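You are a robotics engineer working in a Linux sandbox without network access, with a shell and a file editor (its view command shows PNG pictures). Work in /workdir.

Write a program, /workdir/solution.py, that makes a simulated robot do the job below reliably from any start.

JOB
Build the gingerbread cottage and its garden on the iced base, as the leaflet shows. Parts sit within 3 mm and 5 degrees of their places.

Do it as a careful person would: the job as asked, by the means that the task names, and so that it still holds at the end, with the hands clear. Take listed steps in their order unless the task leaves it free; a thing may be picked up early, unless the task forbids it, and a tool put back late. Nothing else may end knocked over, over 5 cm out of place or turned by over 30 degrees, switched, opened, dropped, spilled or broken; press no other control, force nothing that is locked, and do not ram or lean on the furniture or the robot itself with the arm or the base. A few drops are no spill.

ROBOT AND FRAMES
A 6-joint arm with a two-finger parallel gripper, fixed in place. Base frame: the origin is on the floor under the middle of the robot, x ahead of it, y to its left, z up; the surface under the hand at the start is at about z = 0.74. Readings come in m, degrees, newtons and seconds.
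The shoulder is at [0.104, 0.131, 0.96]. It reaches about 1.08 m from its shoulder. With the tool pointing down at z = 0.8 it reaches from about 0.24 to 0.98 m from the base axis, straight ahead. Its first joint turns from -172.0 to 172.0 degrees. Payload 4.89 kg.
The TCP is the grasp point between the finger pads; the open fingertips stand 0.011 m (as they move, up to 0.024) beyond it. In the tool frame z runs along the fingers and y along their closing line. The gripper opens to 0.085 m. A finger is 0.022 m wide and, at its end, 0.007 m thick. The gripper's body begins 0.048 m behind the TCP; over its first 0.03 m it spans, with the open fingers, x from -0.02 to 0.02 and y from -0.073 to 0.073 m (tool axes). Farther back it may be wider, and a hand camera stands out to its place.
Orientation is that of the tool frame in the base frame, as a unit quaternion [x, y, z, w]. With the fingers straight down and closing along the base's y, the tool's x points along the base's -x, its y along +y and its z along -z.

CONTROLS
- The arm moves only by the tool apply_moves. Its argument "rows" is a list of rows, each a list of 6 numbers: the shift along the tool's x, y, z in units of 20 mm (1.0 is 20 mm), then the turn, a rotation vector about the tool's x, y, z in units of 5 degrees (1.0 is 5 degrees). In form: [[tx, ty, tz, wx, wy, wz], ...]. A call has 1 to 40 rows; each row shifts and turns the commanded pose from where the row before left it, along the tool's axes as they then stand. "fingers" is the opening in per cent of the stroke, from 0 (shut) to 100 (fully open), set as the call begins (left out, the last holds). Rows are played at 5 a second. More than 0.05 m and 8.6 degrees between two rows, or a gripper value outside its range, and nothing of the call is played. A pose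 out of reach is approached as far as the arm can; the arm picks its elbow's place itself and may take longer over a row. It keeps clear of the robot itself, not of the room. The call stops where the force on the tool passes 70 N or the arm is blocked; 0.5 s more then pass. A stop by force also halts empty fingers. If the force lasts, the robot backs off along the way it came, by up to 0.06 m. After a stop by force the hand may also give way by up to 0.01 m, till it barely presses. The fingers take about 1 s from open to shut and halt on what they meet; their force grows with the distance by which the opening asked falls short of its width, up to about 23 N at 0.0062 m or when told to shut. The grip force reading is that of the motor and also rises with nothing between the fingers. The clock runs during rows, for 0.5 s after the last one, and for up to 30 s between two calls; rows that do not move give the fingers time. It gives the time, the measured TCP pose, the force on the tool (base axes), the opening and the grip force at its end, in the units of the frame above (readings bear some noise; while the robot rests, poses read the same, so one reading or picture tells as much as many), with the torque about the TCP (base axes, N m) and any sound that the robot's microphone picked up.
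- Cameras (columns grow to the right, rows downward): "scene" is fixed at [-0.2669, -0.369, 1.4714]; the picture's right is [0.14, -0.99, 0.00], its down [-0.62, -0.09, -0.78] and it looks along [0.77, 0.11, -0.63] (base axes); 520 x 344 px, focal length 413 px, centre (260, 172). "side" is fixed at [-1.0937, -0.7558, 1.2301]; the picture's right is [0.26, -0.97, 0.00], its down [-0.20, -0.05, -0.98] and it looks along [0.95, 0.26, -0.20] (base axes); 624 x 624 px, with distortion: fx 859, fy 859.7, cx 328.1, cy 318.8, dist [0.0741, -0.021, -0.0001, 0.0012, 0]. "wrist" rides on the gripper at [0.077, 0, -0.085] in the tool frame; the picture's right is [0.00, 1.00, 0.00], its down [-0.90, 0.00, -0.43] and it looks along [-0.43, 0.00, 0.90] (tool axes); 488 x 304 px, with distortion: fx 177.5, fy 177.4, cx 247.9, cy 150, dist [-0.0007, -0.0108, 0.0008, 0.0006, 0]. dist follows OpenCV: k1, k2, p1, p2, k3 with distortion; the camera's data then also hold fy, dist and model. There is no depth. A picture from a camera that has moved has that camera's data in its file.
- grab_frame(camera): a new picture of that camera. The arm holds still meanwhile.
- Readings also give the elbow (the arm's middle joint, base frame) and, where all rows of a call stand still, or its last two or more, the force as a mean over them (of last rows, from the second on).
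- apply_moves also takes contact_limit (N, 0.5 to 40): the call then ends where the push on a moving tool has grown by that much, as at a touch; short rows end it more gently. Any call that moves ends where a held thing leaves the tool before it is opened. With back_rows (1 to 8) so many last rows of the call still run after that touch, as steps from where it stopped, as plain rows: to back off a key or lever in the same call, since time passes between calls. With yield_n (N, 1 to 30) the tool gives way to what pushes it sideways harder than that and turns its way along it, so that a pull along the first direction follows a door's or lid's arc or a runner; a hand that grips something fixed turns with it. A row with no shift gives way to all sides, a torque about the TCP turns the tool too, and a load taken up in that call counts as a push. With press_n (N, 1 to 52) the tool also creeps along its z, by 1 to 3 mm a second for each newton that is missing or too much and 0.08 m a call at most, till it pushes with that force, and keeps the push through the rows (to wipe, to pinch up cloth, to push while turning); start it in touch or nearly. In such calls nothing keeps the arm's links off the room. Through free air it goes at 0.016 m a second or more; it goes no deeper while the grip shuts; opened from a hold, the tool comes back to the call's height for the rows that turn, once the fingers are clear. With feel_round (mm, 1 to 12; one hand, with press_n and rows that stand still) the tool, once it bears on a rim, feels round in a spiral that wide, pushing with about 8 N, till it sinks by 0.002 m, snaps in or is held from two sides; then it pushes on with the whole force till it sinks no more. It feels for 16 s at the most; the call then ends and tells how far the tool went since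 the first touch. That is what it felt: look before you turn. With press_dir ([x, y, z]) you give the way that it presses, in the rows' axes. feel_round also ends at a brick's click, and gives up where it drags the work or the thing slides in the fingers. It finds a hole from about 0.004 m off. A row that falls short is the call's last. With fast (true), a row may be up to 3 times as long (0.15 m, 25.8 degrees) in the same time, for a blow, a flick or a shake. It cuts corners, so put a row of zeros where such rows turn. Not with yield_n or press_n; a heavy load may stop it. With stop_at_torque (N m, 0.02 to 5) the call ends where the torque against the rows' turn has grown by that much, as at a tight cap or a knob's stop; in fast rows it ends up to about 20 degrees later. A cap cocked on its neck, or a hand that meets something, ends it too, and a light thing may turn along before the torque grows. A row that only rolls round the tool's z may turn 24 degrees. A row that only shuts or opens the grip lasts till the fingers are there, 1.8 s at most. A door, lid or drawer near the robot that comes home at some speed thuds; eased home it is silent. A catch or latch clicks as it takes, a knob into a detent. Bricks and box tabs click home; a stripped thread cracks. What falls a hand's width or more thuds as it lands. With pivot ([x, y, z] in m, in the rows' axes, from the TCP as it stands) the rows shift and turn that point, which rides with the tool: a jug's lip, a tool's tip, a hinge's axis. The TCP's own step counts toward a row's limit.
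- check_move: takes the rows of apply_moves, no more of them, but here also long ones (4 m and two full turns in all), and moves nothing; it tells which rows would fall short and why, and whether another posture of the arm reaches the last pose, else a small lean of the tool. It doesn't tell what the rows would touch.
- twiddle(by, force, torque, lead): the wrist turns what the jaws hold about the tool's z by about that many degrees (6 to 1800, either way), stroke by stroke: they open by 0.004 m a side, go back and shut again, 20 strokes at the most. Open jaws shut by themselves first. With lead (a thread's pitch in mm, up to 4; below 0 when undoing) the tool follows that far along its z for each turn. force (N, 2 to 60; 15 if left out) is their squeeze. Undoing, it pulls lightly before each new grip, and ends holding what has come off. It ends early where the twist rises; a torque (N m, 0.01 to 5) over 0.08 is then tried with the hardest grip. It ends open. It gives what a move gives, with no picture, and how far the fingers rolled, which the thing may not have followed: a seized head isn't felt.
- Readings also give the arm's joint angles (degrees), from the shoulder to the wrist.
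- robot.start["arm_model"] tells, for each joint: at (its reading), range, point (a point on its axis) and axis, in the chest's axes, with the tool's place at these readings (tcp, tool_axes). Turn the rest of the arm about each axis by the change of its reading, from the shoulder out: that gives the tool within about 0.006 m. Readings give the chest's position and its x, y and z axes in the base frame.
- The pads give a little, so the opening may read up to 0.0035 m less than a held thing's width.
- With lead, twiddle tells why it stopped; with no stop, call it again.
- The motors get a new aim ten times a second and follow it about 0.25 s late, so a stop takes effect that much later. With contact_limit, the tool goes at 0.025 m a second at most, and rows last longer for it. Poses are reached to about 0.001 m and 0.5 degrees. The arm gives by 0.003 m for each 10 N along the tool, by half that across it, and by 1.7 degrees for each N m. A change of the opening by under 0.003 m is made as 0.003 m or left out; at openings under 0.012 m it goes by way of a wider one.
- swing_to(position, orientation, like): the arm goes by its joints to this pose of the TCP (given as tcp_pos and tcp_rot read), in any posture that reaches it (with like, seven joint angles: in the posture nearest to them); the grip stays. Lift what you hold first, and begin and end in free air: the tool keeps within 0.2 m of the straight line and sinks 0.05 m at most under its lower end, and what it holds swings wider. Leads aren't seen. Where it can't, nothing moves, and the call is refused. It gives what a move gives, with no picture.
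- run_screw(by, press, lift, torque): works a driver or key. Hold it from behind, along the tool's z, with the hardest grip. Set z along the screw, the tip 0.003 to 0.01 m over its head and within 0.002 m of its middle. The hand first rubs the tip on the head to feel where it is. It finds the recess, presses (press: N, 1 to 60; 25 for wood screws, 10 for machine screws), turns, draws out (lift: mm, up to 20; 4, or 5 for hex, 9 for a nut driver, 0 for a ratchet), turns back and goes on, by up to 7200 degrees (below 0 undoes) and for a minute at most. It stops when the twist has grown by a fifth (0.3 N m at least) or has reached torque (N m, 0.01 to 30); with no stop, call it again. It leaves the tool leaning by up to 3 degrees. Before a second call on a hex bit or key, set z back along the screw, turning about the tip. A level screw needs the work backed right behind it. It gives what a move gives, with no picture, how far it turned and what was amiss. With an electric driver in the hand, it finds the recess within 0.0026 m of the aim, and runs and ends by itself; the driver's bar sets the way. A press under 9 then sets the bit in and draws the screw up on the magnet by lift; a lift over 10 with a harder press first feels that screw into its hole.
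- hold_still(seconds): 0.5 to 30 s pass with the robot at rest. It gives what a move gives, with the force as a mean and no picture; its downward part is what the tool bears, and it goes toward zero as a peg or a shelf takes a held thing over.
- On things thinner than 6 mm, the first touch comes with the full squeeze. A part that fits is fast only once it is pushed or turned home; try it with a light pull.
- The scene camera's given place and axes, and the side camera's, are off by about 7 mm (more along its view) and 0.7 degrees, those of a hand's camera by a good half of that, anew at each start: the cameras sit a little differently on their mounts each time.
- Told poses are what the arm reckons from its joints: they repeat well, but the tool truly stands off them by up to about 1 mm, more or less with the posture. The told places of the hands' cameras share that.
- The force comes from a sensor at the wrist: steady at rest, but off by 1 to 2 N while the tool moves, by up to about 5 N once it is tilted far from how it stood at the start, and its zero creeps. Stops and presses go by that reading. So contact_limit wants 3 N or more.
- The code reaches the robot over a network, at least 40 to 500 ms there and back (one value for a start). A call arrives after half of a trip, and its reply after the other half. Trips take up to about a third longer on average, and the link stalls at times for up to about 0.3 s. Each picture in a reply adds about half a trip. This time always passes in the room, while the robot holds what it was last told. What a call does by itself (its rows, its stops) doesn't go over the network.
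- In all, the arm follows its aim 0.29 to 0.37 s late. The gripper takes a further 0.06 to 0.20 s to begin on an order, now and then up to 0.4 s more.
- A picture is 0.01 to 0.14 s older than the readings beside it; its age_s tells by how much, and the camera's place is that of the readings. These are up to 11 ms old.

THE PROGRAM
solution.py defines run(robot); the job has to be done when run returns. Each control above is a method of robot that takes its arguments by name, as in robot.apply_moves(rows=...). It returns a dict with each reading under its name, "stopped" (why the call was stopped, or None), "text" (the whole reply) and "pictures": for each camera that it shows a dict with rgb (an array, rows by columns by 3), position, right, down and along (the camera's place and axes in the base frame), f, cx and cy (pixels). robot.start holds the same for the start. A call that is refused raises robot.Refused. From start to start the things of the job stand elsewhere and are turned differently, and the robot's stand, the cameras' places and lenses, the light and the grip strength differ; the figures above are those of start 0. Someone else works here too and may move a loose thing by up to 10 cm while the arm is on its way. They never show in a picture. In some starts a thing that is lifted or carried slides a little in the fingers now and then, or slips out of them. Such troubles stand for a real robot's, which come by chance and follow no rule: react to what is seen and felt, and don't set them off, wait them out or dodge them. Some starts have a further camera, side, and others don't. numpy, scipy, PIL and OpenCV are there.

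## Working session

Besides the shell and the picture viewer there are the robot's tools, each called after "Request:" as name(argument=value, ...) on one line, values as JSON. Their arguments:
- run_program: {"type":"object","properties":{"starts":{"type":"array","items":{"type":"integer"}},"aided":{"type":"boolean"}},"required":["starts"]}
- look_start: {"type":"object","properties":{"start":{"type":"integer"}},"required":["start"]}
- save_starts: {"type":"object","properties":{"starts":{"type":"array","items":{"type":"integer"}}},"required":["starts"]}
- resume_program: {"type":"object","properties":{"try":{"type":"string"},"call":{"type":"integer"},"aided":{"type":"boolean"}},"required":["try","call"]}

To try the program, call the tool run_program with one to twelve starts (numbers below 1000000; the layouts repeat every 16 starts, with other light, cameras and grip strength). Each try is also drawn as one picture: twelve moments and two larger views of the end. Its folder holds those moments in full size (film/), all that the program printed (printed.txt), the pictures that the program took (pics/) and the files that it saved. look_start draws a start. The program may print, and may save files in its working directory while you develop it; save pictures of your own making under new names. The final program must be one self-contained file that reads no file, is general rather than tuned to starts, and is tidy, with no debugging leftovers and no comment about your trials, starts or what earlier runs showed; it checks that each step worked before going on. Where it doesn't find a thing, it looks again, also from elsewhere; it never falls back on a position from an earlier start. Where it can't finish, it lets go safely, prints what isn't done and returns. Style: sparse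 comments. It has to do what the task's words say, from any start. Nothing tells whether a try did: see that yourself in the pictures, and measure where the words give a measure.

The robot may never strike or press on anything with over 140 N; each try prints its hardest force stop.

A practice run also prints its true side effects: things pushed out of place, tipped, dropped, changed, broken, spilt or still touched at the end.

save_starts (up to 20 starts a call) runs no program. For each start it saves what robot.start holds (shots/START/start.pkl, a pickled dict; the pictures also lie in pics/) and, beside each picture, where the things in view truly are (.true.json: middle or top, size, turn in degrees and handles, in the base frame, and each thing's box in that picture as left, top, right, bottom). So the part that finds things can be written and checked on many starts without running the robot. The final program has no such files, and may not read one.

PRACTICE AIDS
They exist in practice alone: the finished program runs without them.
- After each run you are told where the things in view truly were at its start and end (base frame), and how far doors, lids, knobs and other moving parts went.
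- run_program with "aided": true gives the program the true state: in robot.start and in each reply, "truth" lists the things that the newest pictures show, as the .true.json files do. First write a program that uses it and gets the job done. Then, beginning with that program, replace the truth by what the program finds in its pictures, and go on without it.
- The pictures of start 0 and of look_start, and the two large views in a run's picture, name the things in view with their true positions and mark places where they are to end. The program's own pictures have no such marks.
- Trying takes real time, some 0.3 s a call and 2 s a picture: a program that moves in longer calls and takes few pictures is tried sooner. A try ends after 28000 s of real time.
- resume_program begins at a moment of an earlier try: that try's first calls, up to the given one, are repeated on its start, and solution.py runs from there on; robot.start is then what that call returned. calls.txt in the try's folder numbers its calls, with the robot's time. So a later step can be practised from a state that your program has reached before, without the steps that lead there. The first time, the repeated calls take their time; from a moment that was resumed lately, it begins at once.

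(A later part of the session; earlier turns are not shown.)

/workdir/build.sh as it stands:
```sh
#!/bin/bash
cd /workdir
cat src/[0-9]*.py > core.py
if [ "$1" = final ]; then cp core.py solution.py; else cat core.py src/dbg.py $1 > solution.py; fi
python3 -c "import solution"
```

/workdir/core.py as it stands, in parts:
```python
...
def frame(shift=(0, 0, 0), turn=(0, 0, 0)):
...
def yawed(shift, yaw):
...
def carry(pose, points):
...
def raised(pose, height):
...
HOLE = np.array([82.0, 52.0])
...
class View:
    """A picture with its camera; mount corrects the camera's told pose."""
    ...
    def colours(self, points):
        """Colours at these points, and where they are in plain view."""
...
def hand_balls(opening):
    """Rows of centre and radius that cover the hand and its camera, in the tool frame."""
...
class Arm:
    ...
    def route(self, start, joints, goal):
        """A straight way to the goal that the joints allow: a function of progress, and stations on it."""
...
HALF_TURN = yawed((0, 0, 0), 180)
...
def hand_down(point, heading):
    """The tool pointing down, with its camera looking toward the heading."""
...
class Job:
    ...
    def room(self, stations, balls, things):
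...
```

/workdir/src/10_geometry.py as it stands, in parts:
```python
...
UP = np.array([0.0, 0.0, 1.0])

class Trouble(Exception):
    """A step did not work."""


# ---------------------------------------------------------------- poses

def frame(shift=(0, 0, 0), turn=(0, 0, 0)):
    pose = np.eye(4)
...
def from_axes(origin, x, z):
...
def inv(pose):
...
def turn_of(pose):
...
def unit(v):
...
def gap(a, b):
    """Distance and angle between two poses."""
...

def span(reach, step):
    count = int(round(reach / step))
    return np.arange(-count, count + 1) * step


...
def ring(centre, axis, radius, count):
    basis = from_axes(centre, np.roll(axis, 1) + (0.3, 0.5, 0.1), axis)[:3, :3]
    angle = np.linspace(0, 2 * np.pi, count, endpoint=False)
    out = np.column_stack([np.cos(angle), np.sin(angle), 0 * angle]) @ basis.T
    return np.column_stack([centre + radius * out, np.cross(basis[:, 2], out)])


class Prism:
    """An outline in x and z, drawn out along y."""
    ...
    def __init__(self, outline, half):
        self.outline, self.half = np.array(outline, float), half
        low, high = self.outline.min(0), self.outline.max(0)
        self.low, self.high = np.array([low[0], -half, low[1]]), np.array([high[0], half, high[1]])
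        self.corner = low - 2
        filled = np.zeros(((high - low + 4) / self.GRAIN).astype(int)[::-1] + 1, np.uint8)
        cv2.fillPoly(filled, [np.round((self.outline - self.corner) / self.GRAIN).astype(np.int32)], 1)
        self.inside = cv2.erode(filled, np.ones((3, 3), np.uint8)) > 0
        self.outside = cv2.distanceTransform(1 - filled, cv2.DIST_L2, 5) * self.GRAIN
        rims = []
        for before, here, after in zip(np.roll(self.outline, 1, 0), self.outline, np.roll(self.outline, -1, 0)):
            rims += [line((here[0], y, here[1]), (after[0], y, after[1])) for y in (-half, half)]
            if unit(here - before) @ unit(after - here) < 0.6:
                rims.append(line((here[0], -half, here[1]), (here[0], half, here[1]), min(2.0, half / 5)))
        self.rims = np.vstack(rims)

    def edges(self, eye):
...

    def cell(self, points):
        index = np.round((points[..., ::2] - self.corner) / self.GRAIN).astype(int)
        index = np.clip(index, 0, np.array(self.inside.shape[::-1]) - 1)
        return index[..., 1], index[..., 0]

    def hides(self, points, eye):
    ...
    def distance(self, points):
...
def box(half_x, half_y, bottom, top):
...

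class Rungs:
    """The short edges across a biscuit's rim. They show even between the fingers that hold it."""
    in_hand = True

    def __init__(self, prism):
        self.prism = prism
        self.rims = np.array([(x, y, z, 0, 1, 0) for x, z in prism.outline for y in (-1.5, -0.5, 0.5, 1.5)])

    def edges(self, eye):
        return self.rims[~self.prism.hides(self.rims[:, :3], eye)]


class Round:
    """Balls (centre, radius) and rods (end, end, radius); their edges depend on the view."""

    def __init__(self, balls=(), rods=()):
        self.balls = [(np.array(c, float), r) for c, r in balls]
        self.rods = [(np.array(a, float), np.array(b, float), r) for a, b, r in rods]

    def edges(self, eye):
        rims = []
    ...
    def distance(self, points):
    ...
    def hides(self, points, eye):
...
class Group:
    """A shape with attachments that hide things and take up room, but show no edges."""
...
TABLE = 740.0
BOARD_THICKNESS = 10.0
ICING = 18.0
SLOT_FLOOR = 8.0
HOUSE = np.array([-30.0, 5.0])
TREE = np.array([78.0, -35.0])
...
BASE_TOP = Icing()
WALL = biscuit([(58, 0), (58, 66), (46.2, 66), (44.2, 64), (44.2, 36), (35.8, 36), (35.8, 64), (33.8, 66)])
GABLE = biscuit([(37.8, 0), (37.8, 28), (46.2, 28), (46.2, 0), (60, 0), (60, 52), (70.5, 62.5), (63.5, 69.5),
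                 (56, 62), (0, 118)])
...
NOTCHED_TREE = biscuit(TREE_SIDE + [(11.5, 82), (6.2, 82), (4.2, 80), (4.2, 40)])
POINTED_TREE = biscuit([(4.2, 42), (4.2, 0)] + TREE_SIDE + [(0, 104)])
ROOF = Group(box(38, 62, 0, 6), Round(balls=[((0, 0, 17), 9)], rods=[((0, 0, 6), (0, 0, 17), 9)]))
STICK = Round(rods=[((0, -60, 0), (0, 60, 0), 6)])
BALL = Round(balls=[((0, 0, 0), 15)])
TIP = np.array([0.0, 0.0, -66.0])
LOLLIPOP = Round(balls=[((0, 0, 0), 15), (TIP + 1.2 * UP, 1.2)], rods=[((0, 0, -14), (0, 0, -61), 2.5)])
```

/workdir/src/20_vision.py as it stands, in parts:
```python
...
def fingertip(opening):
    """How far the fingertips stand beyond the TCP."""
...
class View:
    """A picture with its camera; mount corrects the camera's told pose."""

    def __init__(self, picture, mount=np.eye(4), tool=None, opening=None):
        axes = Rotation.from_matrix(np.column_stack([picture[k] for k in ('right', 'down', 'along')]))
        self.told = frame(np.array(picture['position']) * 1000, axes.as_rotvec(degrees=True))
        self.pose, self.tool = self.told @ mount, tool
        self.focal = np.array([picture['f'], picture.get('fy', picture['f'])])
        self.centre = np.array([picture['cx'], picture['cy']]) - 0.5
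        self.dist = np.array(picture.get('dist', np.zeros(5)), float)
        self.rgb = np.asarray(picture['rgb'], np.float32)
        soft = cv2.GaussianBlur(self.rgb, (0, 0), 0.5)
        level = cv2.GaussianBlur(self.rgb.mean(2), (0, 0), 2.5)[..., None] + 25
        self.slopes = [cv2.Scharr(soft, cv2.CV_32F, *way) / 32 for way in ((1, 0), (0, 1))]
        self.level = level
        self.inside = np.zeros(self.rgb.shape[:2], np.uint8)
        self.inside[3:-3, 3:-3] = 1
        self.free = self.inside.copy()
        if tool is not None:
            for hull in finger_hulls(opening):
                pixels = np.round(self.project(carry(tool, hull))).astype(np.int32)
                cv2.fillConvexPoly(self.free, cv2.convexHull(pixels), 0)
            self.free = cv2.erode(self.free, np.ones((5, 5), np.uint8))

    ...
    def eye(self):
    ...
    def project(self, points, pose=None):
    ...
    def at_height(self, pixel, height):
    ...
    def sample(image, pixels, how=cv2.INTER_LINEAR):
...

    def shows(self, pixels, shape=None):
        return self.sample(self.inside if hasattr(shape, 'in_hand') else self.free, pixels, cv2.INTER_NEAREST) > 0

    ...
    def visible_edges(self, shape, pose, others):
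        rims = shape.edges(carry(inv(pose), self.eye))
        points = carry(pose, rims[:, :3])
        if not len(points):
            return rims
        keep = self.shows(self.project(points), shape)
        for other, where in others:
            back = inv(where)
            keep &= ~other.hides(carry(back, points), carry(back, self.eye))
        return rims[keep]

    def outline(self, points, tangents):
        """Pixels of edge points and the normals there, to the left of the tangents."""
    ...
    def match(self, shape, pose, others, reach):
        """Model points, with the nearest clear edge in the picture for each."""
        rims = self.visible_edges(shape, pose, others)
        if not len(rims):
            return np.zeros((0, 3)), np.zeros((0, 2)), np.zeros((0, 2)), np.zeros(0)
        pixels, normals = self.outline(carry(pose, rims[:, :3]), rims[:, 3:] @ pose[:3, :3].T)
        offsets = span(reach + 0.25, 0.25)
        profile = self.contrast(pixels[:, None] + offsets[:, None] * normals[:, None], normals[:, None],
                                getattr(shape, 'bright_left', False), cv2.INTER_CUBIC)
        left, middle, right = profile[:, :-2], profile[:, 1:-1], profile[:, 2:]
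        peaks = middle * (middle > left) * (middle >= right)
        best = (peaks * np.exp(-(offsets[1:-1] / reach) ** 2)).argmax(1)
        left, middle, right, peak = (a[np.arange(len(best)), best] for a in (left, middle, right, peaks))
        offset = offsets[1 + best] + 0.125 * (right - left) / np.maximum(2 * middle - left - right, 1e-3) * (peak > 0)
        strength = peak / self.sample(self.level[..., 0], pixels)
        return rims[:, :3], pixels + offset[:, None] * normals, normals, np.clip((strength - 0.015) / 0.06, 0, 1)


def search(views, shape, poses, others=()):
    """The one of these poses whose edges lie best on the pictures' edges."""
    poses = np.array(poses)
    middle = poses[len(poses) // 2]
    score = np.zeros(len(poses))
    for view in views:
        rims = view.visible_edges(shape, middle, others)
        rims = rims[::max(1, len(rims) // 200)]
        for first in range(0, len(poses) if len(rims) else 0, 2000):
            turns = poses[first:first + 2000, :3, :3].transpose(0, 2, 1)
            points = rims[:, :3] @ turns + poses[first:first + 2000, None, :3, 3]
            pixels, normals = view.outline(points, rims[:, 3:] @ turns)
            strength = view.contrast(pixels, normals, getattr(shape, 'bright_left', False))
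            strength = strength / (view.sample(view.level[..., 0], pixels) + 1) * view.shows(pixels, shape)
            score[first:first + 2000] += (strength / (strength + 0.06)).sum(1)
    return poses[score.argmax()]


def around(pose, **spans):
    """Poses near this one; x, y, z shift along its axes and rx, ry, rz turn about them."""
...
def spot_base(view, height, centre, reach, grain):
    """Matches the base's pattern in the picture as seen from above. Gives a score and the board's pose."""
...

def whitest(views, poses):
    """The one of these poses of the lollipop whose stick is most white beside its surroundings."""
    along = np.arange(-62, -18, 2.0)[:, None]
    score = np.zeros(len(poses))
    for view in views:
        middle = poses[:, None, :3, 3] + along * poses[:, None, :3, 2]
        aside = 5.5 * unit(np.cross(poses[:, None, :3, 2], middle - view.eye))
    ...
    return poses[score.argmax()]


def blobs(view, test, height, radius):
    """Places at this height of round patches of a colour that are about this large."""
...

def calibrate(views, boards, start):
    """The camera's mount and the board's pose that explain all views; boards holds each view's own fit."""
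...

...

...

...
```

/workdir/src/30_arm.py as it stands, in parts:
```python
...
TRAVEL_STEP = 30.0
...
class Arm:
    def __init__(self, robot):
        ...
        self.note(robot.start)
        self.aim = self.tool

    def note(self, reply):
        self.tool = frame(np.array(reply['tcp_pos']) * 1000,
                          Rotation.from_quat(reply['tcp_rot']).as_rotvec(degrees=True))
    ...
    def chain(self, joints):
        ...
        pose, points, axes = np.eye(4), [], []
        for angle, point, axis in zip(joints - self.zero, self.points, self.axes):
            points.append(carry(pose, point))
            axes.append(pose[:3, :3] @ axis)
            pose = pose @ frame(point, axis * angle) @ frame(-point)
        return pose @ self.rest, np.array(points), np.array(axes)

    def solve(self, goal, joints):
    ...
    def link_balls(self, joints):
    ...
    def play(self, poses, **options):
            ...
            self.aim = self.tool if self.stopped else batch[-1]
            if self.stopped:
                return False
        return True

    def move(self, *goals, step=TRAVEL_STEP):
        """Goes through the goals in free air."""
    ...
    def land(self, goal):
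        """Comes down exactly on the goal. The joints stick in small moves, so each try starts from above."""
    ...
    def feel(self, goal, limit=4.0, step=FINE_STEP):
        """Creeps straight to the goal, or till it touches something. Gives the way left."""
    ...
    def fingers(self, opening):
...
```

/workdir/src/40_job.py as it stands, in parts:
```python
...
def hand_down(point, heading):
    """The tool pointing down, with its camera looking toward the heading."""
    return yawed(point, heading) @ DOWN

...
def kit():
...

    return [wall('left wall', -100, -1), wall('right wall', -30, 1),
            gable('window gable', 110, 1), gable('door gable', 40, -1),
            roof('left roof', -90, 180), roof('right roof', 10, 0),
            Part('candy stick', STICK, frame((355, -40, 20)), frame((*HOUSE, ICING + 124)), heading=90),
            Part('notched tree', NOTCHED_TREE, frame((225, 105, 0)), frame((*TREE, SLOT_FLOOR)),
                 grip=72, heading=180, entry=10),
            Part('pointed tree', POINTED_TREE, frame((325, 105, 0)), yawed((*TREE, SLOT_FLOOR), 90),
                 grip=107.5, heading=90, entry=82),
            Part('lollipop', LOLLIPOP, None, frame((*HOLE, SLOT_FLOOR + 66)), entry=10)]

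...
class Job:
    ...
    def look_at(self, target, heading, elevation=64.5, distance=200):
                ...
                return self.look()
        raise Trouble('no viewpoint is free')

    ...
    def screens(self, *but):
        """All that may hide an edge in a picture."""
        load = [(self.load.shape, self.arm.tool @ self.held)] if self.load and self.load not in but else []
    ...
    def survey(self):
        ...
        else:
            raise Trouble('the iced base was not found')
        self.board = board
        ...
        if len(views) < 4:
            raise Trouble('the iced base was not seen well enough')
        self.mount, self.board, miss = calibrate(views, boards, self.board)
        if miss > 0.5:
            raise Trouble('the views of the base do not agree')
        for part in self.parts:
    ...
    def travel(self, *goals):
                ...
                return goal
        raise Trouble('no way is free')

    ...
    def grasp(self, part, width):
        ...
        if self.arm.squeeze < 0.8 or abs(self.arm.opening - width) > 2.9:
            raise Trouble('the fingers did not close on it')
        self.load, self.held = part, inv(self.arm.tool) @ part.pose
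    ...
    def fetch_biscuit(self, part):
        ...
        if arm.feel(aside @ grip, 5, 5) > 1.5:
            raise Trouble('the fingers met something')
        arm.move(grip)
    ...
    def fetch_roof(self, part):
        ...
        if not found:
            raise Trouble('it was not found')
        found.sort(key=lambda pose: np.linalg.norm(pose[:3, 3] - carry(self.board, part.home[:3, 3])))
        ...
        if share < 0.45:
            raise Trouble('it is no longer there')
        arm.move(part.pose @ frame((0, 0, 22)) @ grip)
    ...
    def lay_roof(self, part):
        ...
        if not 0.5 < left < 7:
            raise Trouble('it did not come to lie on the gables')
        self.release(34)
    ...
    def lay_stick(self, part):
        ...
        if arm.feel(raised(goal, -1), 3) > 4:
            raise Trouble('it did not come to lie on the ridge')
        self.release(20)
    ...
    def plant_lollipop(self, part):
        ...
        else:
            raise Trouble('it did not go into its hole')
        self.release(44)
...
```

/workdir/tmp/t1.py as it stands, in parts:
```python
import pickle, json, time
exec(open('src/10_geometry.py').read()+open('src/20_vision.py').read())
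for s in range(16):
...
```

```bash
cd /workdir && ./build.sh && cat > tmp/plant.py <<'E'
import sys; sys.path.insert(0,'/workdir')
from core import *
import pickle, json
for s in range(16):
    st=pickle.load(open(f'shots/{s}/start.pkl','rb'))
    class R: start=st
    job=Job(R); arm=job.arm
    th=json.load(open(f'shots/{s}/pics/000_scene.true.json'))['things']
    b=[t for t in th if 'iced' in t['name']][0]
    job.board=yawed((b['centre'][0]*1000,b['centre'][1]*1000,750),-135)
    for p in job.parts[:-1]: p.pose=job.board@p.place
    things=job.things(); balls=hand_balls(44)
    mid=job.board@hand_down((0,0,250),90)
    j=arm.route(arm.tool,arm.joints,mid)[2][-1][1]
    out=[]
    for tilt in (70,78,90):
        ok=[]
        for yaw in range(0,360,15):
            # tool points along heading yaw, camera up
            tool=job.board@yawed((*HOLE,74),yaw)@frame(turn=(0,180-tilt,0))@HALF_TURN@frame((0,0,-12))
            if tool[2,0]<0: tool=tool@HALF_TURN
            r=arm.route(mid,j,raised(tool,40))
            if r is None: continue
            r2=arm.route(raised(tool,40),r[2][-1][1],tool)
            if r2 is None: continue
            c=job.room(r2[2],balls,things)
            if c>3: ok.append('%d(%d,j%d)'%(yaw,c,r2[2][-1][1][5]))
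        out.append('%d: %s'%(tilt,' '.join(ok)))
    print(s,b['centre'][:2],'\n   '.join(['']+out))
E
python3 tmp/plant.py
```

```text
0 [0.527, -0.315] 
   70: 150(7,j20) 165(16,j27) 180(25,j36) 195(26,j46) 210(24,j56) 225(18,j66) 240(9,j76)
   78: 150(5,j13) 165(15,j23) 180(25,j34) 195(26,j45) 210(26,j55) 225(16,j66)
   90: 150(5,j7) 165(14,j20) 180(15,j32) 195(3,j44) 210(5,j55)
1 [0.456, -0.456] 
   70: 150(7,j24) 165(16,j33) 180(25,j43) 195(26,j53) 210(24,j64)
   78: 150(5,j19) 165(15,j30) 180(25,j41) 195(26,j52)
   90: 150(5,j15) 165(14,j28) 180(15,j40) 195(3,j51)
2 [0.562, -0.279] 
   70: 150(7,j20) 165(16,j24) 180(25,j33) 195(26,j43) 210(24,j53) 225(18,j63) 240(9,j73)
   78: 150(5,j12) 165(15,j19) 180(25,j30) 195(26,j41) 210(26,j52) 225(16,j62)
   90: 150(5,j2) 165(14,j16) 180(16,j28) 195(4,j40) 210(5,j51)
3 [0.562, -0.279] 
   70: 150(7,j20) 165(16,j24) 180(25,j33) 195(26,j43) 210(24,j53) 225(18,j63) 240(9,j73)
   78: 150(5,j12) 165(15,j19) 180(25,j30) 195(26,j41) 210(26,j52) 225(16,j62)
   90: 150(5,j2) 165(14,j16) 180(15,j28) 195(3,j40) 210(5,j51)
4 [0.597, -0.315] 
   70: 150(7,j20) 165(16,j23) 180(25,j31) 195(26,j42) 210(24,j52) 225(18,j62)
   78: 150(5,j12) 165(15,j17) 180(25,j28) 195(26,j39) 210(26,j51) 225(16,j61)
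   90: 165(14,j13) 180(15,j26) 195(3,j38) 210(5,j50)
5 [0.562, -0.421] 
   70: 150(7,j20) 165(16,j26) 180(25,j36) 195(26,j46) 210(24,j57)
   78: 150(5,j12) 165(15,j22) 180(25,j33) 195(26,j44)
   90: 150(5,j5) 165(14,j19) 180(15,j31) 195(3,j43)
6 [0.527, -0.385] 
   70: 150(7,j21) 165(16,j28) 180(25,j37) 195(26,j48) 210(24,j58) 225(18,j68)
   78: 150(5,j14) 165(15,j24) 180(25,j35) 195(26,j46) 210(26,j57)
   90: 150(5,j8) 165(14,j21) 180(15,j33) 195(3,j45) 210(5,j56)
7 [0.491, -0.279] 
   70: 150(7,j21) 165(16,j29) 180(25,j38) 195(26,j48) 210(24,j58) 225(18,j68) 240(9,j77)
   78: 150(5,j15) 165(15,j25) 180(25,j36) 195(26,j47) 210(26,j57) 225(16,j67)
   90: 150(5,j11) 165(14,j23) 180(16,j35) 195(4,j46) 210(5,j56)
8 [0.491, -0.421] 
   70: 150(7,j22) 165(16,j30) 180(25,j40) 195(26,j51) 210(24,j61)
   78: 150(5,j16) 165(15,j27) 180(25,j38) 195(26,j49) 210(26,j60)
   90: 150(5,j12) 165(14,j25) 180(16,j37) 195(4,j48)
9 [0.562, -0.35] 
   70: 150(7,j20) 165(16,j25) 180(25,j34) 195(26,j45) 210(24,j55) 225(18,j65)
   78: 150(5,j12) 165(15,j20) 180(25,j32) 195(26,j43) 210(26,j54)
   90: 150(5,j4) 165(14,j17) 180(16,j30) 195(4,j42) 210(5,j53)
10 [0.598, -0.385] 
   70: 150(7,j19) 165(16,j24) 180(25,j33) 195(26,j43) 210(24,j54)
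   78: 150(5,j12) 165(15,j19) 180(25,j30) 195(26,j41)
   90: 150(5,j1) 165(14,j15) 180(15,j28) 195(3,j40)
11 [0.562, -0.35] 
   70: 150(7,j20) 165(16,j25) 180(25,j34) 195(26,j45) 210(24,j55) 225(18,j65)
   78: 150(5,j12) 165(15,j20) 180(25,j32) 195(26,j43) 210(26,j54)
   90: 150(5,j4) 165(14,j17) 180(16,j30) 195(4,j42) 210(5,j53)
12 [0.456, -0.385] 
   70: 150(7,j24) 165(16,j32) 180(25,j42) 195(26,j52) 210(24,j63) 225(18,j73) 240(9,j83)
   78: 150(5,j19) 165(15,j29) 180(25,j40) 195(26,j51) 210(26,j62) 225(16,j72)
   90: 150(5,j15) 165(14,j28) 180(15,j39) 195(3,j50) 210(5,j61)
13 [0.456, -0.315] 
   70: 150(7,j24) 165(16,j32) 180(25,j42) 195(26,j51) 210(24,j61) 225(18,j71) 240(9,j81)
   78: 150(5,j19) 165(15,j29) 180(25,j40) 195(26,j50) 210(26,j60) 225(16,j70)
   90: 150(5,j15) 165(14,j27) 180(16,j39) 195(4,j49) 210(5,j60)
14 [0.562, -0.421] 
   70: 150(7,j20) 165(16,j26) 180(25,j36) 195(26,j46) 210(24,j57)
   78: 150(5,j12) 165(15,j22) 180(25,j33) 195(26,j44)
   90: 150(5,j5) 165(14,j19) 180(16,j31) 195(4,j43)
15 [0.598, -0.456] 
   70: 150(7,j20) 165(16,j25) 180(25,j34) 195(26,j45)
   78: 150(5,j12) 165(15,j20) 180(25,j31)
   90: 150(5,j2) 165(14,j16) 180(16,j29)
```

```bash
cd /workdir && grep -h "fit#" runs/016_start7/printed.txt | cut -c1-170 | tail -42; python3 - <<'E'
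import sys; sys.path.insert(0,'/workdir')
from core import *
import pickle
ims=[]
for r,ks in (('018_start0',(3,74)),('018_start2',(3,76)),('018_start4',(3,70)),('018_start5',(3,74)),('018_start6',(3,69)),('018_start8',(3,84))):
    L=pickle.load(open(f'runs/{r}/log.pkl','rb'))
    for k in ks: ims.append(L['views'][k][0]['rgb'][:,:,::-1])
cv2.imwrite('tmp/a.png',np.vstack([np.hstack(ims[i:i+4]) for i in range(0,12,4)]))
E
```

```text
  fit#14 WALL views [21] share 0.73 moved [0.0, -0.29, 0.0] [0.21, 0.0, -0.22] at [12.04, 4.97, 26.8] [0.43, -0.29, -90.02]
  fit#15 BASE_TOP views [21] share 1.00 moved [-0.03, 0.06, 0.11] [0.0, 0.0, -0.02] at [-0.03, 0.06, 0.11] [0.0, 0.0, -0.02]
  fit#16 WALL views [23] share 0.67 moved [-0.49, -0.11, -0.71] [0.55, -0.1, -0.38] at [11.88, 5.2, 7.39] [0.2, -0.56, -90.24]
  fit#17 GABLE views [24] share 0.72 moved [-0.21, -0.08, -0.16] [-0.24, 0.02, 0.19] at [-300.21, 109.92, -0.16] [-0.24, 0.02, 0.19]
  fit#18 GABLE views [24, 25] share 0.77 moved [0.02, 0.18, -0.16] [0.04, 0.01, -0.14] at [-300.19, 110.1, -0.33] [-0.2, 0.03, 0.05]
  fit#19 GABLE views [28] share 0.83 moved [0.0, 0.16, 0.0] [-0.16, -0.0, 0.24] at [-30.57, 44.28, 82.0] [-0.16, -0.0, 0.24]
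  fit#20 BASE_TOP views [28] share 0.96 moved [0.24, 0.17, -0.13] [0.0, 0.0, 0.05] at [0.24, 0.17, -0.13] [0.0, 0.0, 0.05]
  fit#21 GABLE views [30] share 0.79 moved [-0.55, 0.62, -0.12] [0.24, -0.07, -0.19] at [-30.91, 46.28, 17.88] [0.38, 0.05, -0.35]
  fit#22 GABLE views [31] share 0.76 moved [0.03, 0.07, -0.11] [-0.14, 0.02, 0.25] at [-299.97, 40.07, -0.11] [-0.14, 0.02, 0.25]
  fit#23 GABLE views [31, 32] share 0.76 moved [-0.23, 0.25, -0.19] [0.08, 0.05, -0.07] at [-300.21, 40.32, -0.3] [-0.07, 0.07, 0.18]
  fit#24 GABLE views [35] share 0.61 moved [-0.0, 0.12, 0.0] [-0.12, -0.0, 0.04] at [-29.33, -34.75, 82.2] [-0.12, -0.0, 0.04]
  fit#25 BASE_TOP views [35] share 0.98 moved [-0.19, 0.04, 0.09] [0.0, 0.0, -0.04] at [-0.19, 0.04, 0.09] [0.0, 0.0, -0.04]
  fit#26 GABLE views [37] share 0.79 moved [-0.76, 1.08, 0.03] [0.42, 0.17, -0.06] at [-30.8, -33.38, 18.02] [0.3, 0.17, -0.02]
  fit#27 ROOF views [38] share 0.99 moved [-0.43, -0.67, 0.62] [-0.18, 0.45, -0.88] at [239.99, 10.68, 0.62] [-0.5, 0.2, 90.0]
  fit#28 ROOF views [38] share 0.96 moved [-0.53, -0.44, 2.55] [-0.96, -1.0, -1.14] at [240.17, -91.11, 2.55] [0.04, -1.54, 89.73]
  fit#29 ROOF views [39] share 0.99 moved [0.65, 0.71, -1.43] [0.34, 0.74, 0.14] at [239.48, -90.44, 1.12] [-0.27, -0.7, 89.87]
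  fit#30 ROOF views [42] share 0.69 moved [0.07, 0.08, 0.22] [0.29, 0.31, -0.04] at [-74.98, 5.66, 126.98] [-69.49, 0.43, 165.8]
  fit#31 BASE_TOP views [42] share 0.96 moved [-0.13, -0.1, 0.11] [0.0, 0.0, 0.02] at [-0.13, -0.1, 0.11] [0.0, 0.0, 0.02]
  fit#32 ROOF views [43] share 0.62 moved [-0.28, 0.02, -0.27] [-0.23, 0.69, -0.63] at [-57.27, 5.15, 108.1] [-69.35, -0.7, 165.58]
  fit#33 ROOF views [44] share 1.00 moved [-0.24, -1.86, 0.97] [-0.04, 0.16, -0.32] at [240.02, 9.81, 0.97] [-0.15, 0.09, 90.56]
  fit#34 ROOF views [45] share 1.00 moved [0.11, 0.04, -0.14] [0.0, 0.33, -0.58] at [239.97, 9.92, 0.83] [-0.41, 0.35, 89.98]
  fit#35 ROOF views [48] share 0.54 moved [-0.51, -0.79, -0.79] [-0.19, -0.03, 0.07] at [13.95, 3.83, 127.02] [-0.24, 44.97, 0.19]
  fit#36 BASE_TOP views [48] share 0.00 moved [0.0, 0.0, 0.0] [0.0, 0.0, 0.0] at [0.0, 0.0, 0.0] [0.0, 0.0, 0.0]
  fit#37 ROOF views [49] share 0.88 moved [0.09, 0.8, -0.13] [0.24, -0.97, 0.19] at [-1.37, 5.62, 108.49] [0.11, 44.07, -0.14]
  fit#38 STICK views [50] share 0.85 moved [0.27, -0.53, -0.15] [0.08, 0.0, -0.06] at [355.27, -40.53, 19.85] [0.08, 0.0, -0.06]
  fit#39 STICK views [50, 51] share 0.82 moved [-0.04, 0.01, 0.07] [-0.06, -0.0, -0.1] at [355.23, -40.53, 19.92] [0.02, 0.0, -0.16]
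  fit#40 STICK views [54] share 0.81 moved [-0.57, 0.18, -0.11] [0.3, 0.0, -0.27] at [-31.38, 5.62, 161.41] [0.22, -0.04, -0.44]
  fit#41 BASE_TOP views [54] share 0.99 moved [-0.07, 0.32, -0.0] [0.0, 0.0, -0.05] at [-0.07, 0.32, -0.0] [0.0, 0.0, -0.05]
  fit#42 STICK views [55] share 0.62 moved [-0.91, -0.94, 0.29] [-0.12, 0.0, 0.48] at [-30.54, 4.66, 143.11] [-0.33, -0.22, 0.55]
  fit#43 NOTCHED_TREE views [56] share 0.57 moved [-0.51, -0.24, -0.07] [0.05, -0.01, -0.1] at [225.49, 104.76, -0.07] [0.75, -0.0, -0.1]
  fit#44 NOTCHED_TREE views [56, 57] share 0.60 moved [0.18, -0.2, -0.13] [-0.69, -0.0, -0.21] at [225.67, 104.56, -0.21] [0.06, -0.0, -0.32]
  fit#45 NOTCHED_TREE views [60] share 0.56 moved [-0.0, 0.29, 0.0] [-0.13, -0.0, 0.13] at [78.37, -34.16, 26.3] [-0.13, -0.0, 0.13]
  fit#46 BASE_TOP views [60] share 0.98 moved [-0.26, -0.08, -0.04] [0.0, 0.0, -0.01] at [-0.26, -0.08, -0.04] [0.0, 0.0, -0.01]
  fit#47 NOTCHED_TREE views [62] share 0.25 moved [0.44, -0.38, -0.12] [0.46, 0.02, 0.47] at [79.06, -35.21, 4.78] [0.58, 0.03, 0.46]
  fit#48 POINTED_TREE views [63] share 0.69 moved [-0.96, -0.51, -0.1] [-1.01, 0.04, -0.04] at [325.04, 104.49, -0.11] [0.39, 0.04, -0.04]
  fit#49 POINTED_TREE views [63, 64] share 0.74 moved [-0.06, -0.35, -0.17] [-0.38, 0.01, -0.06] at [324.98, 104.14, -0.28] [0.02, 0.04, -0.1]
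  fit#50 POINTED_TREE views [67] share 0.32 moved [-0.0, -0.03, 0.0] [0.07, -0.0, -0.0] at [78.5, -35.25, 97.9] [0.1, -0.21, -89.85]
  fit#51 BASE_TOP views [67] share 0.80 moved [-0.55, 0.22, -0.05] [0.0, 0.0, 0.07] at [-0.55, 0.22, -0.05] [0.0, 0.0, 0.07]
  fit#52 POINTED_TREE views [68] share 0.25 moved [0.0, 0.0, 0.0] [0.03, 0.0, 0.01] at [77.66, -34.97, 98.9] [0.12, -0.23, -89.84]
  fit#53 BASE_TOP views [68] share 0.80 moved [-0.46, 0.11, -0.08] [0.0, 0.0, 0.06] at [-0.46, 0.11, -0.08] [0.0, 0.0, 0.06]
  fit#54 POINTED_TREE views [69] share 0.38 moved [0.0, -0.47, 0.0] [0.56, -0.0, -0.13] at [76.92, -34.84, 97.9] [0.44, -0.62, -90.07]
  fit#55 BASE_TOP views [69] share 0.78 moved [-0.41, 0.43, -0.11] [0.0, 0.0, 0.09] at [-0.41, 0.43, -0.11] [0.0, 0.0, 0.09]
```

View /workdir/tmp/a.png

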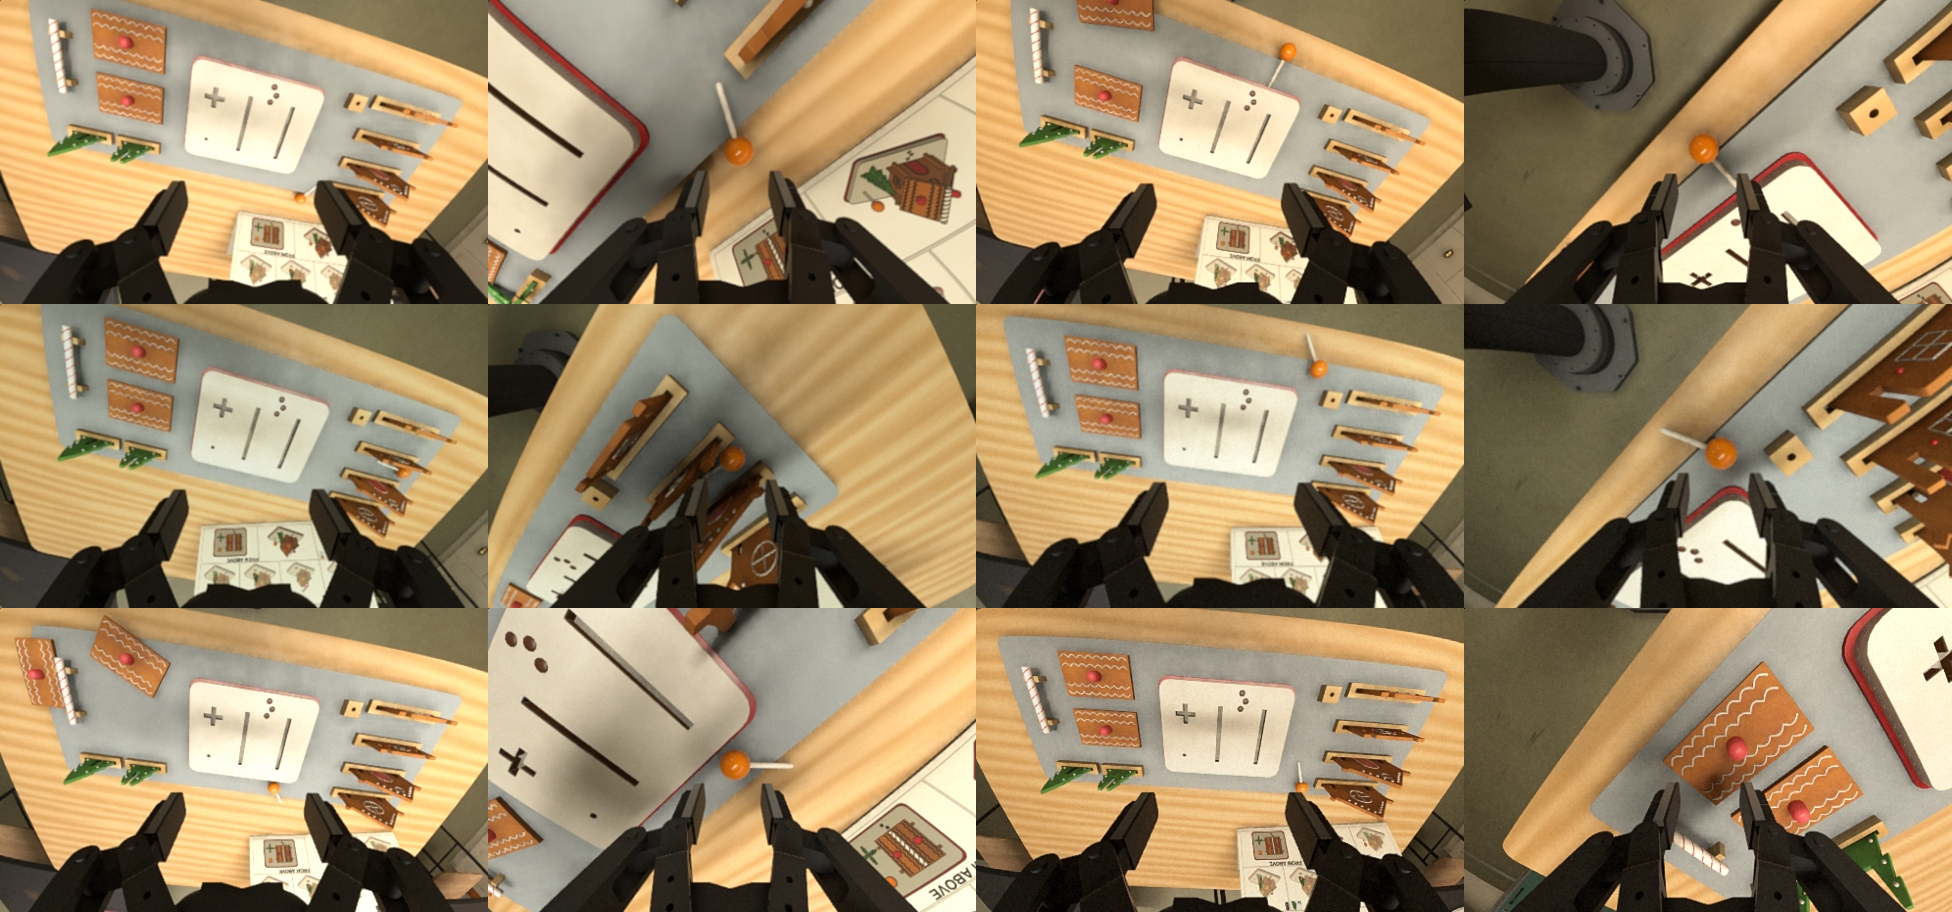

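```bash
cd /workdir && python3 tmp/lay.py $(seq 0 15) | grep -v "lolli\|gable" | cut -c1-75 | awk '/start/{printf "\n%s %s:",$1,$2;next}{printf " (%d,%d,z%d,yaw %s,t%s)",$3*1000,$4*1000,$6*1000,$8,$10}'; echo; python3 - <<'E'
import sys; sys.path.insert(0,'/workdir')
from core import *
import pickle, json
for s in range(16):
    st=pickle.load(open(f'shots/{s}/start.pkl','rb'))
    th=json.load(open(f'shots/{s}/pics/000_scene.true.json'))['things']
    b=[t for t in th if 'iced' in t['name']][0]
    board=yawed((b['centre'][0]*1000,b['centre'][1]*1000,750),-135)
    v=View(st['pictures']['wrist'])
    out=[]
    for pts in ([(x,y,18) for x in (-100,-30,50,110) for y in (-70,0,30,75)],[(x,y,0) for x in (-160,-180,-150) for y in (-60,0,-30,-120)],[(x,y,-10) for x in (-160,-100,0) for y in (-180,180)]):
        c,seen=v.colours(carry(board,pts))
        c=np.median(c[seen],0) if seen.any() else np.ones(3)
        out.append('%3d %.2f %.2f'%(c[0],c[1]/c[0],c[2]/c[0]))
    print(s,' | '.join(out))
E
```

```text
start 0: (240,-91,z23,yaw 90.0,t0) (240,9,z23,yaw 90.0,t0)
start 1: (244,-135,z23,yaw 109.0,t0) (238,35,z23,yaw -98.0,t0)
start 2: (238,-149,z23,yaw 101.0,t0) (240,11,z23,yaw 90.0,t0)
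start 3: (235,-117,z23,yaw -168.0,t0) (240,11,z23,yaw 90.0,t0)
start 4: (240,-90,z23,yaw 90.0,t0) (240,11,z23,yaw 90.0,t0)
start 5: (240,-90,z23,yaw 90.0,t0) (240,11,z23,yaw 90.0,t0)
start 6: (238,-113,z23,yaw -118.0,t0) (414,-66,z23,yaw 1.0,t0)
start 7: (240,-90,z23,yaw 90.0,t0) (240,11,z23,yaw 90.0,t0)
start 8: (240,-90,z23,yaw 90.0,t0) (240,11,z23,yaw 90.0,t0)
start 9: (240,-90,z23,yaw 90.0,t0) (240,11,z23,yaw 90.0,t0)
start 10: (240,-91,z23,yaw 90.0,t0) (240,10,z23,yaw 90.0,t0)
start 11: (258,-114,z23,yaw -122.0,t0) (240,11,z23,yaw 90.0,t0)
start 12: (240,-90,z23,yaw 90.0,t0) (240,10,z23,yaw 90.0,t0)
start 13: (240,-90,z23,yaw 90.0,t0) (240,9,z23,yaw 90.0,t0)
start 14: (240,-90,z23,yaw 90.0,t0) (247,18,z23,yaw 85.0,t0)
start 15: (240,-91,z23,yaw 90.0,t0) (240,10,z23,yaw 90.0,t0)
0 254 1.00 0.91 | 206 0.98 0.90 | 254 0.82 0.56
1 254 1.00 1.00 | 204 0.98 0.91 | 246 0.85 0.57
2 254 0.98 0.86 | 202 0.96 0.86 | 248 0.80 0.53
3 225 0.95 0.86 | 165 1.01 0.97 | 226 0.84 0.59
4 237 1.02 0.95 | 187 1.03 0.95 | 227 0.86 0.59
5 235 0.99 0.92 | 187 1.01 0.94 | 218 0.82 0.56
6 254 1.00 1.00 |  36 0.87 0.62 | 174 0.90 0.61
7 211 0.97 0.83 | 143 1.00 0.92 | 214 0.81 0.53
8 248 0.95 0.85 | 176 0.95 0.86 | 234 0.79 0.54
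9 238 0.99 0.91 | 182 1.00 0.92 | 207 0.82 0.57
10 233 1.01 0.95 | 178 1.03 0.97 | 231 0.88 0.63
11 217 0.98 0.90 |  26 0.80 0.46 | 211 0.85 0.58
12 247 1.03 0.97 | 169 1.07 1.02 | 226 0.87 0.61
13 245 0.91 0.78 | 178 0.95 0.85 | 238 0.77 0.49
14 255 0.99 0.88 | 195 1.00 0.90 | 226 0.76 0.49
15 242 0.98 0.89 | 183 1.00 0.92 | 228 0.83 0.55
```

```bash
cd /workdir && cp -r src tmp/src_old && python3 - <<'E'
import re
p='src/10_geometry.py'; s=open(p).read()
a=s.index('class Rungs:'); b=s.index('class Round:')
s=s[:a]+s[b:]
s=s.replace('''class Trouble(Exception):
    """A step did not work."""
''','''class Trouble(Exception):
    """A step did not work."""


class Slipped(Trouble):
    """The held part has left the fingers."""
''')
s=s.replace('''        self.corner = low - 2
''','''        self.middle = (self.low + self.high) / 2
        self.corner = low - 2
''')
s=s.replace('''    def cell(self, points):''','''    def face(self, spacing):
        """Evenly spread points of the middle plane."""
        xs, zs = (self.middle[k] + span(self.high[k] - self.middle[k] - spacing / 2, spacing) for k in (0, 2))
        points = np.array([(x, 0, z) for x in xs for z in zs])
        return points[self.inside[self.cell(points)]]

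    def cell(self, points):''')
s=s.replace('''def span(reach, step):''','''def angle(a, b):
    return np.degrees(np.arccos(np.clip(unit(a) @ unit(b), -1, 1)))


def span(reach, step):''')
s=s.replace('''    angle = np.linspace(0, 2 * np.pi, count, endpoint=False)
    out = np.column_stack([np.cos(angle), np.sin(angle), 0 * angle]) @ basis.T''','''    turn = np.linspace(0, 2 * np.pi, count, endpoint=False)
    out = np.column_stack([np.cos(turn), np.sin(turn), 0 * turn]) @ basis.T''')
s=s.replace('''ROOF = Group(box(38, 62, 0, 6), Round(balls=[((0, 0, 17), 9)], rods=[((0, 0, 6), (0, 0, 17), 9)]))''','''GUMDROP = np.array([0.0, 0.0, 17.0])
ROOF = Group(box(38, 62, 0, 6), Round(balls=[(GUMDROP, 9)], rods=[((0, 0, 6), GUMDROP, 9)]))''')
open(p,'w').write(s)

p='src/20_vision.py'; s=open(p).read()
s=s.replace('''    """A picture with its camera; mount corrects the camera's told pose."""

    def __init__(self, picture, mount=np.eye(4), tool=None, opening=None):''','''    """A picture with its camera; mount corrects the camera's told pose and tint its colours."""

    def __init__(self, picture, mount=np.eye(4), tool=None, opening=None, tint=1.0):''')
s=s.replace("self.rgb = np.asarray(picture['rgb'], np.float32)","self.rgb = (picture['rgb'] * tint).astype(np.float32)")
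s=s.replace('''        level = cv2.GaussianBlur(self.rgb.mean(2), (0, 0), 2.5)[..., None] + 25
''','''        self.level = cv2.GaussianBlur(self.rgb.mean(2), (0, 0), 2.5) + 25
''').replace('''        self.level = level
        self.inside = np.zeros(self.rgb.shape[:2], np.uint8)
        self.inside[3:-3, 3:-3] = 1
        self.free = self.inside.copy()
''','''        self.free = np.zeros(self.rgb.shape[:2], np.uint8)
        self.free[3:-3, 3:-3] = 1
''').replace('level[..., 0]','level')
s=s.replace('''    def shows(self, pixels, shape=None):
        return self.sample(self.inside if hasattr(shape, 'in_hand') else self.free, pixels, cv2.INTER_NEAREST) > 0''','''    def shows(self, pixels):
        return self.sample(self.free, pixels, cv2.INTER_NEAREST) > 0''').replace('self.shows(self.project(points), shape)','self.shows(self.project(points))').replace('view.shows(pixels, shape)','view.shows(pixels)')
s=s.replace('''def whitest(views, poses):''','''def is_brown(rgb):
    red, green, blue = np.moveaxis(rgb + 4, -1, 0)
    return (green > 0.36 * red) & (green < 0.7 * red) & (blue < 0.8 * green) & (blue < 0.5 * red)


def is_green(rgb):
    red, green, blue = np.moveaxis(rgb + 4, -1, 0)
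    return (green > 1.25 * red) & (green > 1.4 * blue)


def patch(view, test, known):
    """A picture that is 1 where the colour shows, -1 where it doesn't, and 0 on the fingers and known parts."""
    mask = cv2.morphologyEx(test(view.rgb).astype(np.uint8), cv2.MORPH_CLOSE, np.ones((3, 3), np.uint8))
    covered = 1 - view.free
    for shape, pose in known:
        rims = shape.edges(carry(inv(pose), view.eye))
        if len(rims):
            pixels = np.round(view.project(carry(pose, rims[:, :3]))).astype(np.int32)
            cv2.fillConvexPoly(covered, cv2.convexHull(pixels), 1)
    return (2 * mask.astype(np.float32) - 1) * (1 - cv2.dilate(covered, np.ones((5, 5), np.uint8)))


def best_covers(views, patches, shape, point):
    """Poses near the point in which a biscuit covers the most of its colour, by a narrowing random search."""
    random = np.random.default_rng(0)
    face = shape.face(6.0) - shape.middle

    def moves(count, shift, turn):
        poses = np.tile(np.eye(4), (count, 1, 1))
        poses[:, :3, 3] = random.normal(0, shift, (count, 3))
        poses[:, :3, :3] = Rotation.from_rotvec(random.normal(0, turn, (count, 3)), degrees=True).as_matrix()
        return poses

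    def rate(poses, blur):
        points = face[::1 + int(blur)] @ poses[..., :3, :3].swapaxes(-1, -2) + poses[..., None, :3, 3]
        score = 0
        for view, mask in zip(views, patches):
            facing = abs((unit(view.eye - poses[..., :3, 3]) * poses[..., :3, 1]).sum(-1)) + 0.1
            score = score + facing * view.sample(cv2.GaussianBlur(mask, (0, 0), blur), view.project(points)).mean(-1)
        return score

    rests = np.array([yawed(point, yaw) @ frame(turn=(lean, 0, 0)) for yaw in range(0, 180, 5) for lean in (-90, 0, 90)])
    poses = np.vstack([rests @ moves(len(rests), 12, 10) for _ in range(30)])
    poses = poses[np.argsort(-rate(poses, 3))[:24]]
    for size in (10, 8, 6, 5, 4, 3, 2, 2, 1, 1):
        trials = np.concatenate([poses[:, None], poses[:, None] @ moves(60, 0.6 * size, size)], 1)
        scores = rate(trials, 0.3 * size + 0.4)
        poses = trials[np.arange(len(poses)), scores.argmax(1)]
    return poses[np.argsort(-scores.max(1))[:6]] @ frame(-shape.middle)


def whitest(views, poses):''')
s=s.replace('''def calibrate(views''','''def crossing(eyes, points):
    """The point nearest to the lines from these eyes through these points."""
    across = [np.eye(3) - np.outer(unit(point - eye), unit(point - eye)) for eye, point in zip(eyes, points)]
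    return np.linalg.solve(sum(across), sum(matrix @ eye for matrix, eye in zip(across, eyes)))


def calibrate(views''')
open(p,'w').write(s)

p='src/30_arm.py'; s=open(p).read()
s=s.replace('''        self.aim = self.tool

    def note''','''        self.aim = self.tool
        self.holding = False

    def note''')
s=s.replace('''        for angle, point, axis in zip(joints - self.zero, self.points, self.axes):''','''        for turn, point, axis in zip(joints - self.zero, self.points, self.axes):''').replace('frame(point, axis * angle)','frame(point, axis * turn)')
s=s.replace('''            if self.stopped:
                return False
        return True
''','''            if self.holding and ('left the tool' in (self.stopped or '') or self.squeeze < 0.4):
                raise Slipped('it slipped out of the fingers')
            if self.stopped:
                return False
        return True
''')
open(p,'w').write(s)
E
cat > src/40_bench.py <<'E'


# ---------------------------------------------------------------- the robot at the board

CAMERA = frame((77, 0, -85), (0, -25.5, 0))
DOWN = frame(turn=(0, 180, 0))
HALF_TURN = yawed((0, 0, 0), 180)
RACKS = [frame((-300, y, 0)) for y in (-100, -30, 40, 110)]
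TABLE_TOP = box(1000, 1000, -60, -BOARD_THICKNESS), frame()
BOARD = box(420, 150, -BOARD_THICKNESS, 0), frame()
LEAFLET = Prism([(215, -10), (350, 270), (500, 270), (500, -10)], 600), yawed((0, 0, 0), 90)
FITTINGS = [(box(128, 98, 0, ICING - 2), frame()), (box(13, 13, 0, 20), frame((-210, -100, 0))),
            *[(box(70, 12, 0, 12), rack) for rack in RACKS],
            *[(box(44, 12, 0, 12), frame((x, 105, 0))) for x in (225, 325)],
            *[(box(14, 6, 0, 18), frame((355, y, 0))) for y in (-78, -2)]]


def hand_down(point, heading):
    """The tool pointing down, with its camera looking toward the heading."""
    return yawed(point, heading) @ DOWN


def viewpoint(target, heading, elevation, distance):
    return yawed(target, heading) @ frame(turn=(0, 90 + elevation, 0)) @ frame((0, 0, -distance)) @ inv(CAMERA)


def placed(pose, balls):
    return np.column_stack([carry(pose, balls[:, :3]), balls[:, 3]])


def clearance(balls, things):
    return min((shape.distance(carry(inv(pose), balls[:, :3])) - balls[:, 3]).min() for shape, pose in things)


class Bench:
    """Knows the board's pose and the parts; load is the part in the hand and held its pose in the tool frame."""

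    def __init__(self, robot):
        self.arm = Arm(robot)
        self.first_pictures = robot.start['pictures']
        self.mount, self.tint = np.eye(4), 1.0
        self.board = self.load = self.held = None
        self.parts = []

    def known(self, *but):
        return [(part.shape, part.pose) for part in self.parts
                if part.pose is not None and part is not self.load and part not in but]

    def things(self, *but):
        fixed = [TABLE_TOP, BOARD, LEAFLET, *FITTINGS]
        return [(shape, self.board @ pose) for shape, pose in fixed] + self.known(*but)

    def screens(self, *but):
        """All that may hide an edge in a picture."""
        load = [(self.load.shape, self.arm.tool @ self.held)] if self.load and self.load not in but else []
        return [(shape, self.board @ pose) for shape, pose in FITTINGS] + self.known(*but) + load

    def look(self):
        return View(self.arm.picture('wrist'), self.mount, self.arm.tool, self.arm.opening, self.tint)

    def look_at(self, point, heading, elevation=64.5, distance=200):
        """A picture of the point from the nearest viewpoint that is free; the heading is in the board frame."""
        target = carry(inv(self.board), point)
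        for turn, lower, farther in sorted(itertools.product((0, 25, -25, 50, -50, 90, -90), (0, 10, -10, 20), (0, 40, 80)),
                                           key=lambda k: abs(k[0]) / 2 + abs(k[1]) + k[2] / 4):
            plan = self.plan(self.board @ viewpoint(target, heading + turn, elevation - lower, distance + farther), 8)
            if plan:
                self.arm.move(*plan)
                return self.look()
        raise Trouble('no viewpoint is free')

    def overviews(self, first):
        """Wide pictures, of this point first and then of the whole board."""
        self.arm.fingers(80)
        targets = carry(self.board, [(-200, 0, 0), (0, -110, 0), (260, 0, 0), (0, 120, 0), (-330, 0, 0)])
        targets = sorted(targets, key=lambda target: np.linalg.norm(target - first))
        yield self.look_at(first, 90, 75, 290)
        for heading in (110, 20):
            for target in targets:
                yield self.look_at(target, heading, 75, 300)

    def find_base(self):
        arm = self.arm
        height = TABLE + BOARD_THICKNESS
        views = [View(picture, tool=arm.tool if name == 'wrist' else None, opening=arm.opening)
                 for name, picture in self.first_pictures.items()]
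        guesses = sorted((spot_base(view, height, arm.tool[:2, 3], 750, 6) for view in views), key=lambda g: -g[0])
        spots = [pose[:2, 3] for score, pose in guesses if score > 0.4]
        spots += [600 * np.array([np.cos(a), np.sin(a)]) for a in np.radians([-30, 0, -60, 30])]
        for spot in spots:
            goal = hand_down((*(spot - 40 * unit(spot)), height + 280), np.degrees(np.arctan2(spot[1], spot[0])))
            if arm.route(arm.tool, arm.joints, goal) is None:
                continue
            arm.move(goal)
            view = self.look()
            score, board = spot_base(view, height, spot, 330, 3)
            if score > 0.45:
                board, share = refine([view], BASE_TOP, board, (10, 10, 20, 0, 0, 5), reaches=(4, 3, 2, 1.5))
                if share > 0.6:
                    return board
        raise Trouble('the iced base was not found')

    def survey(self):
        """Finds the base, calibrates the hand's camera on it and takes the grey of the board."""
        self.board = self.find_base()
        views, boards = [], []
        for heading, elevation in ((90, 85), (90, 52), (0, 75), (-30, 58), (180, 60), (170, 82)):
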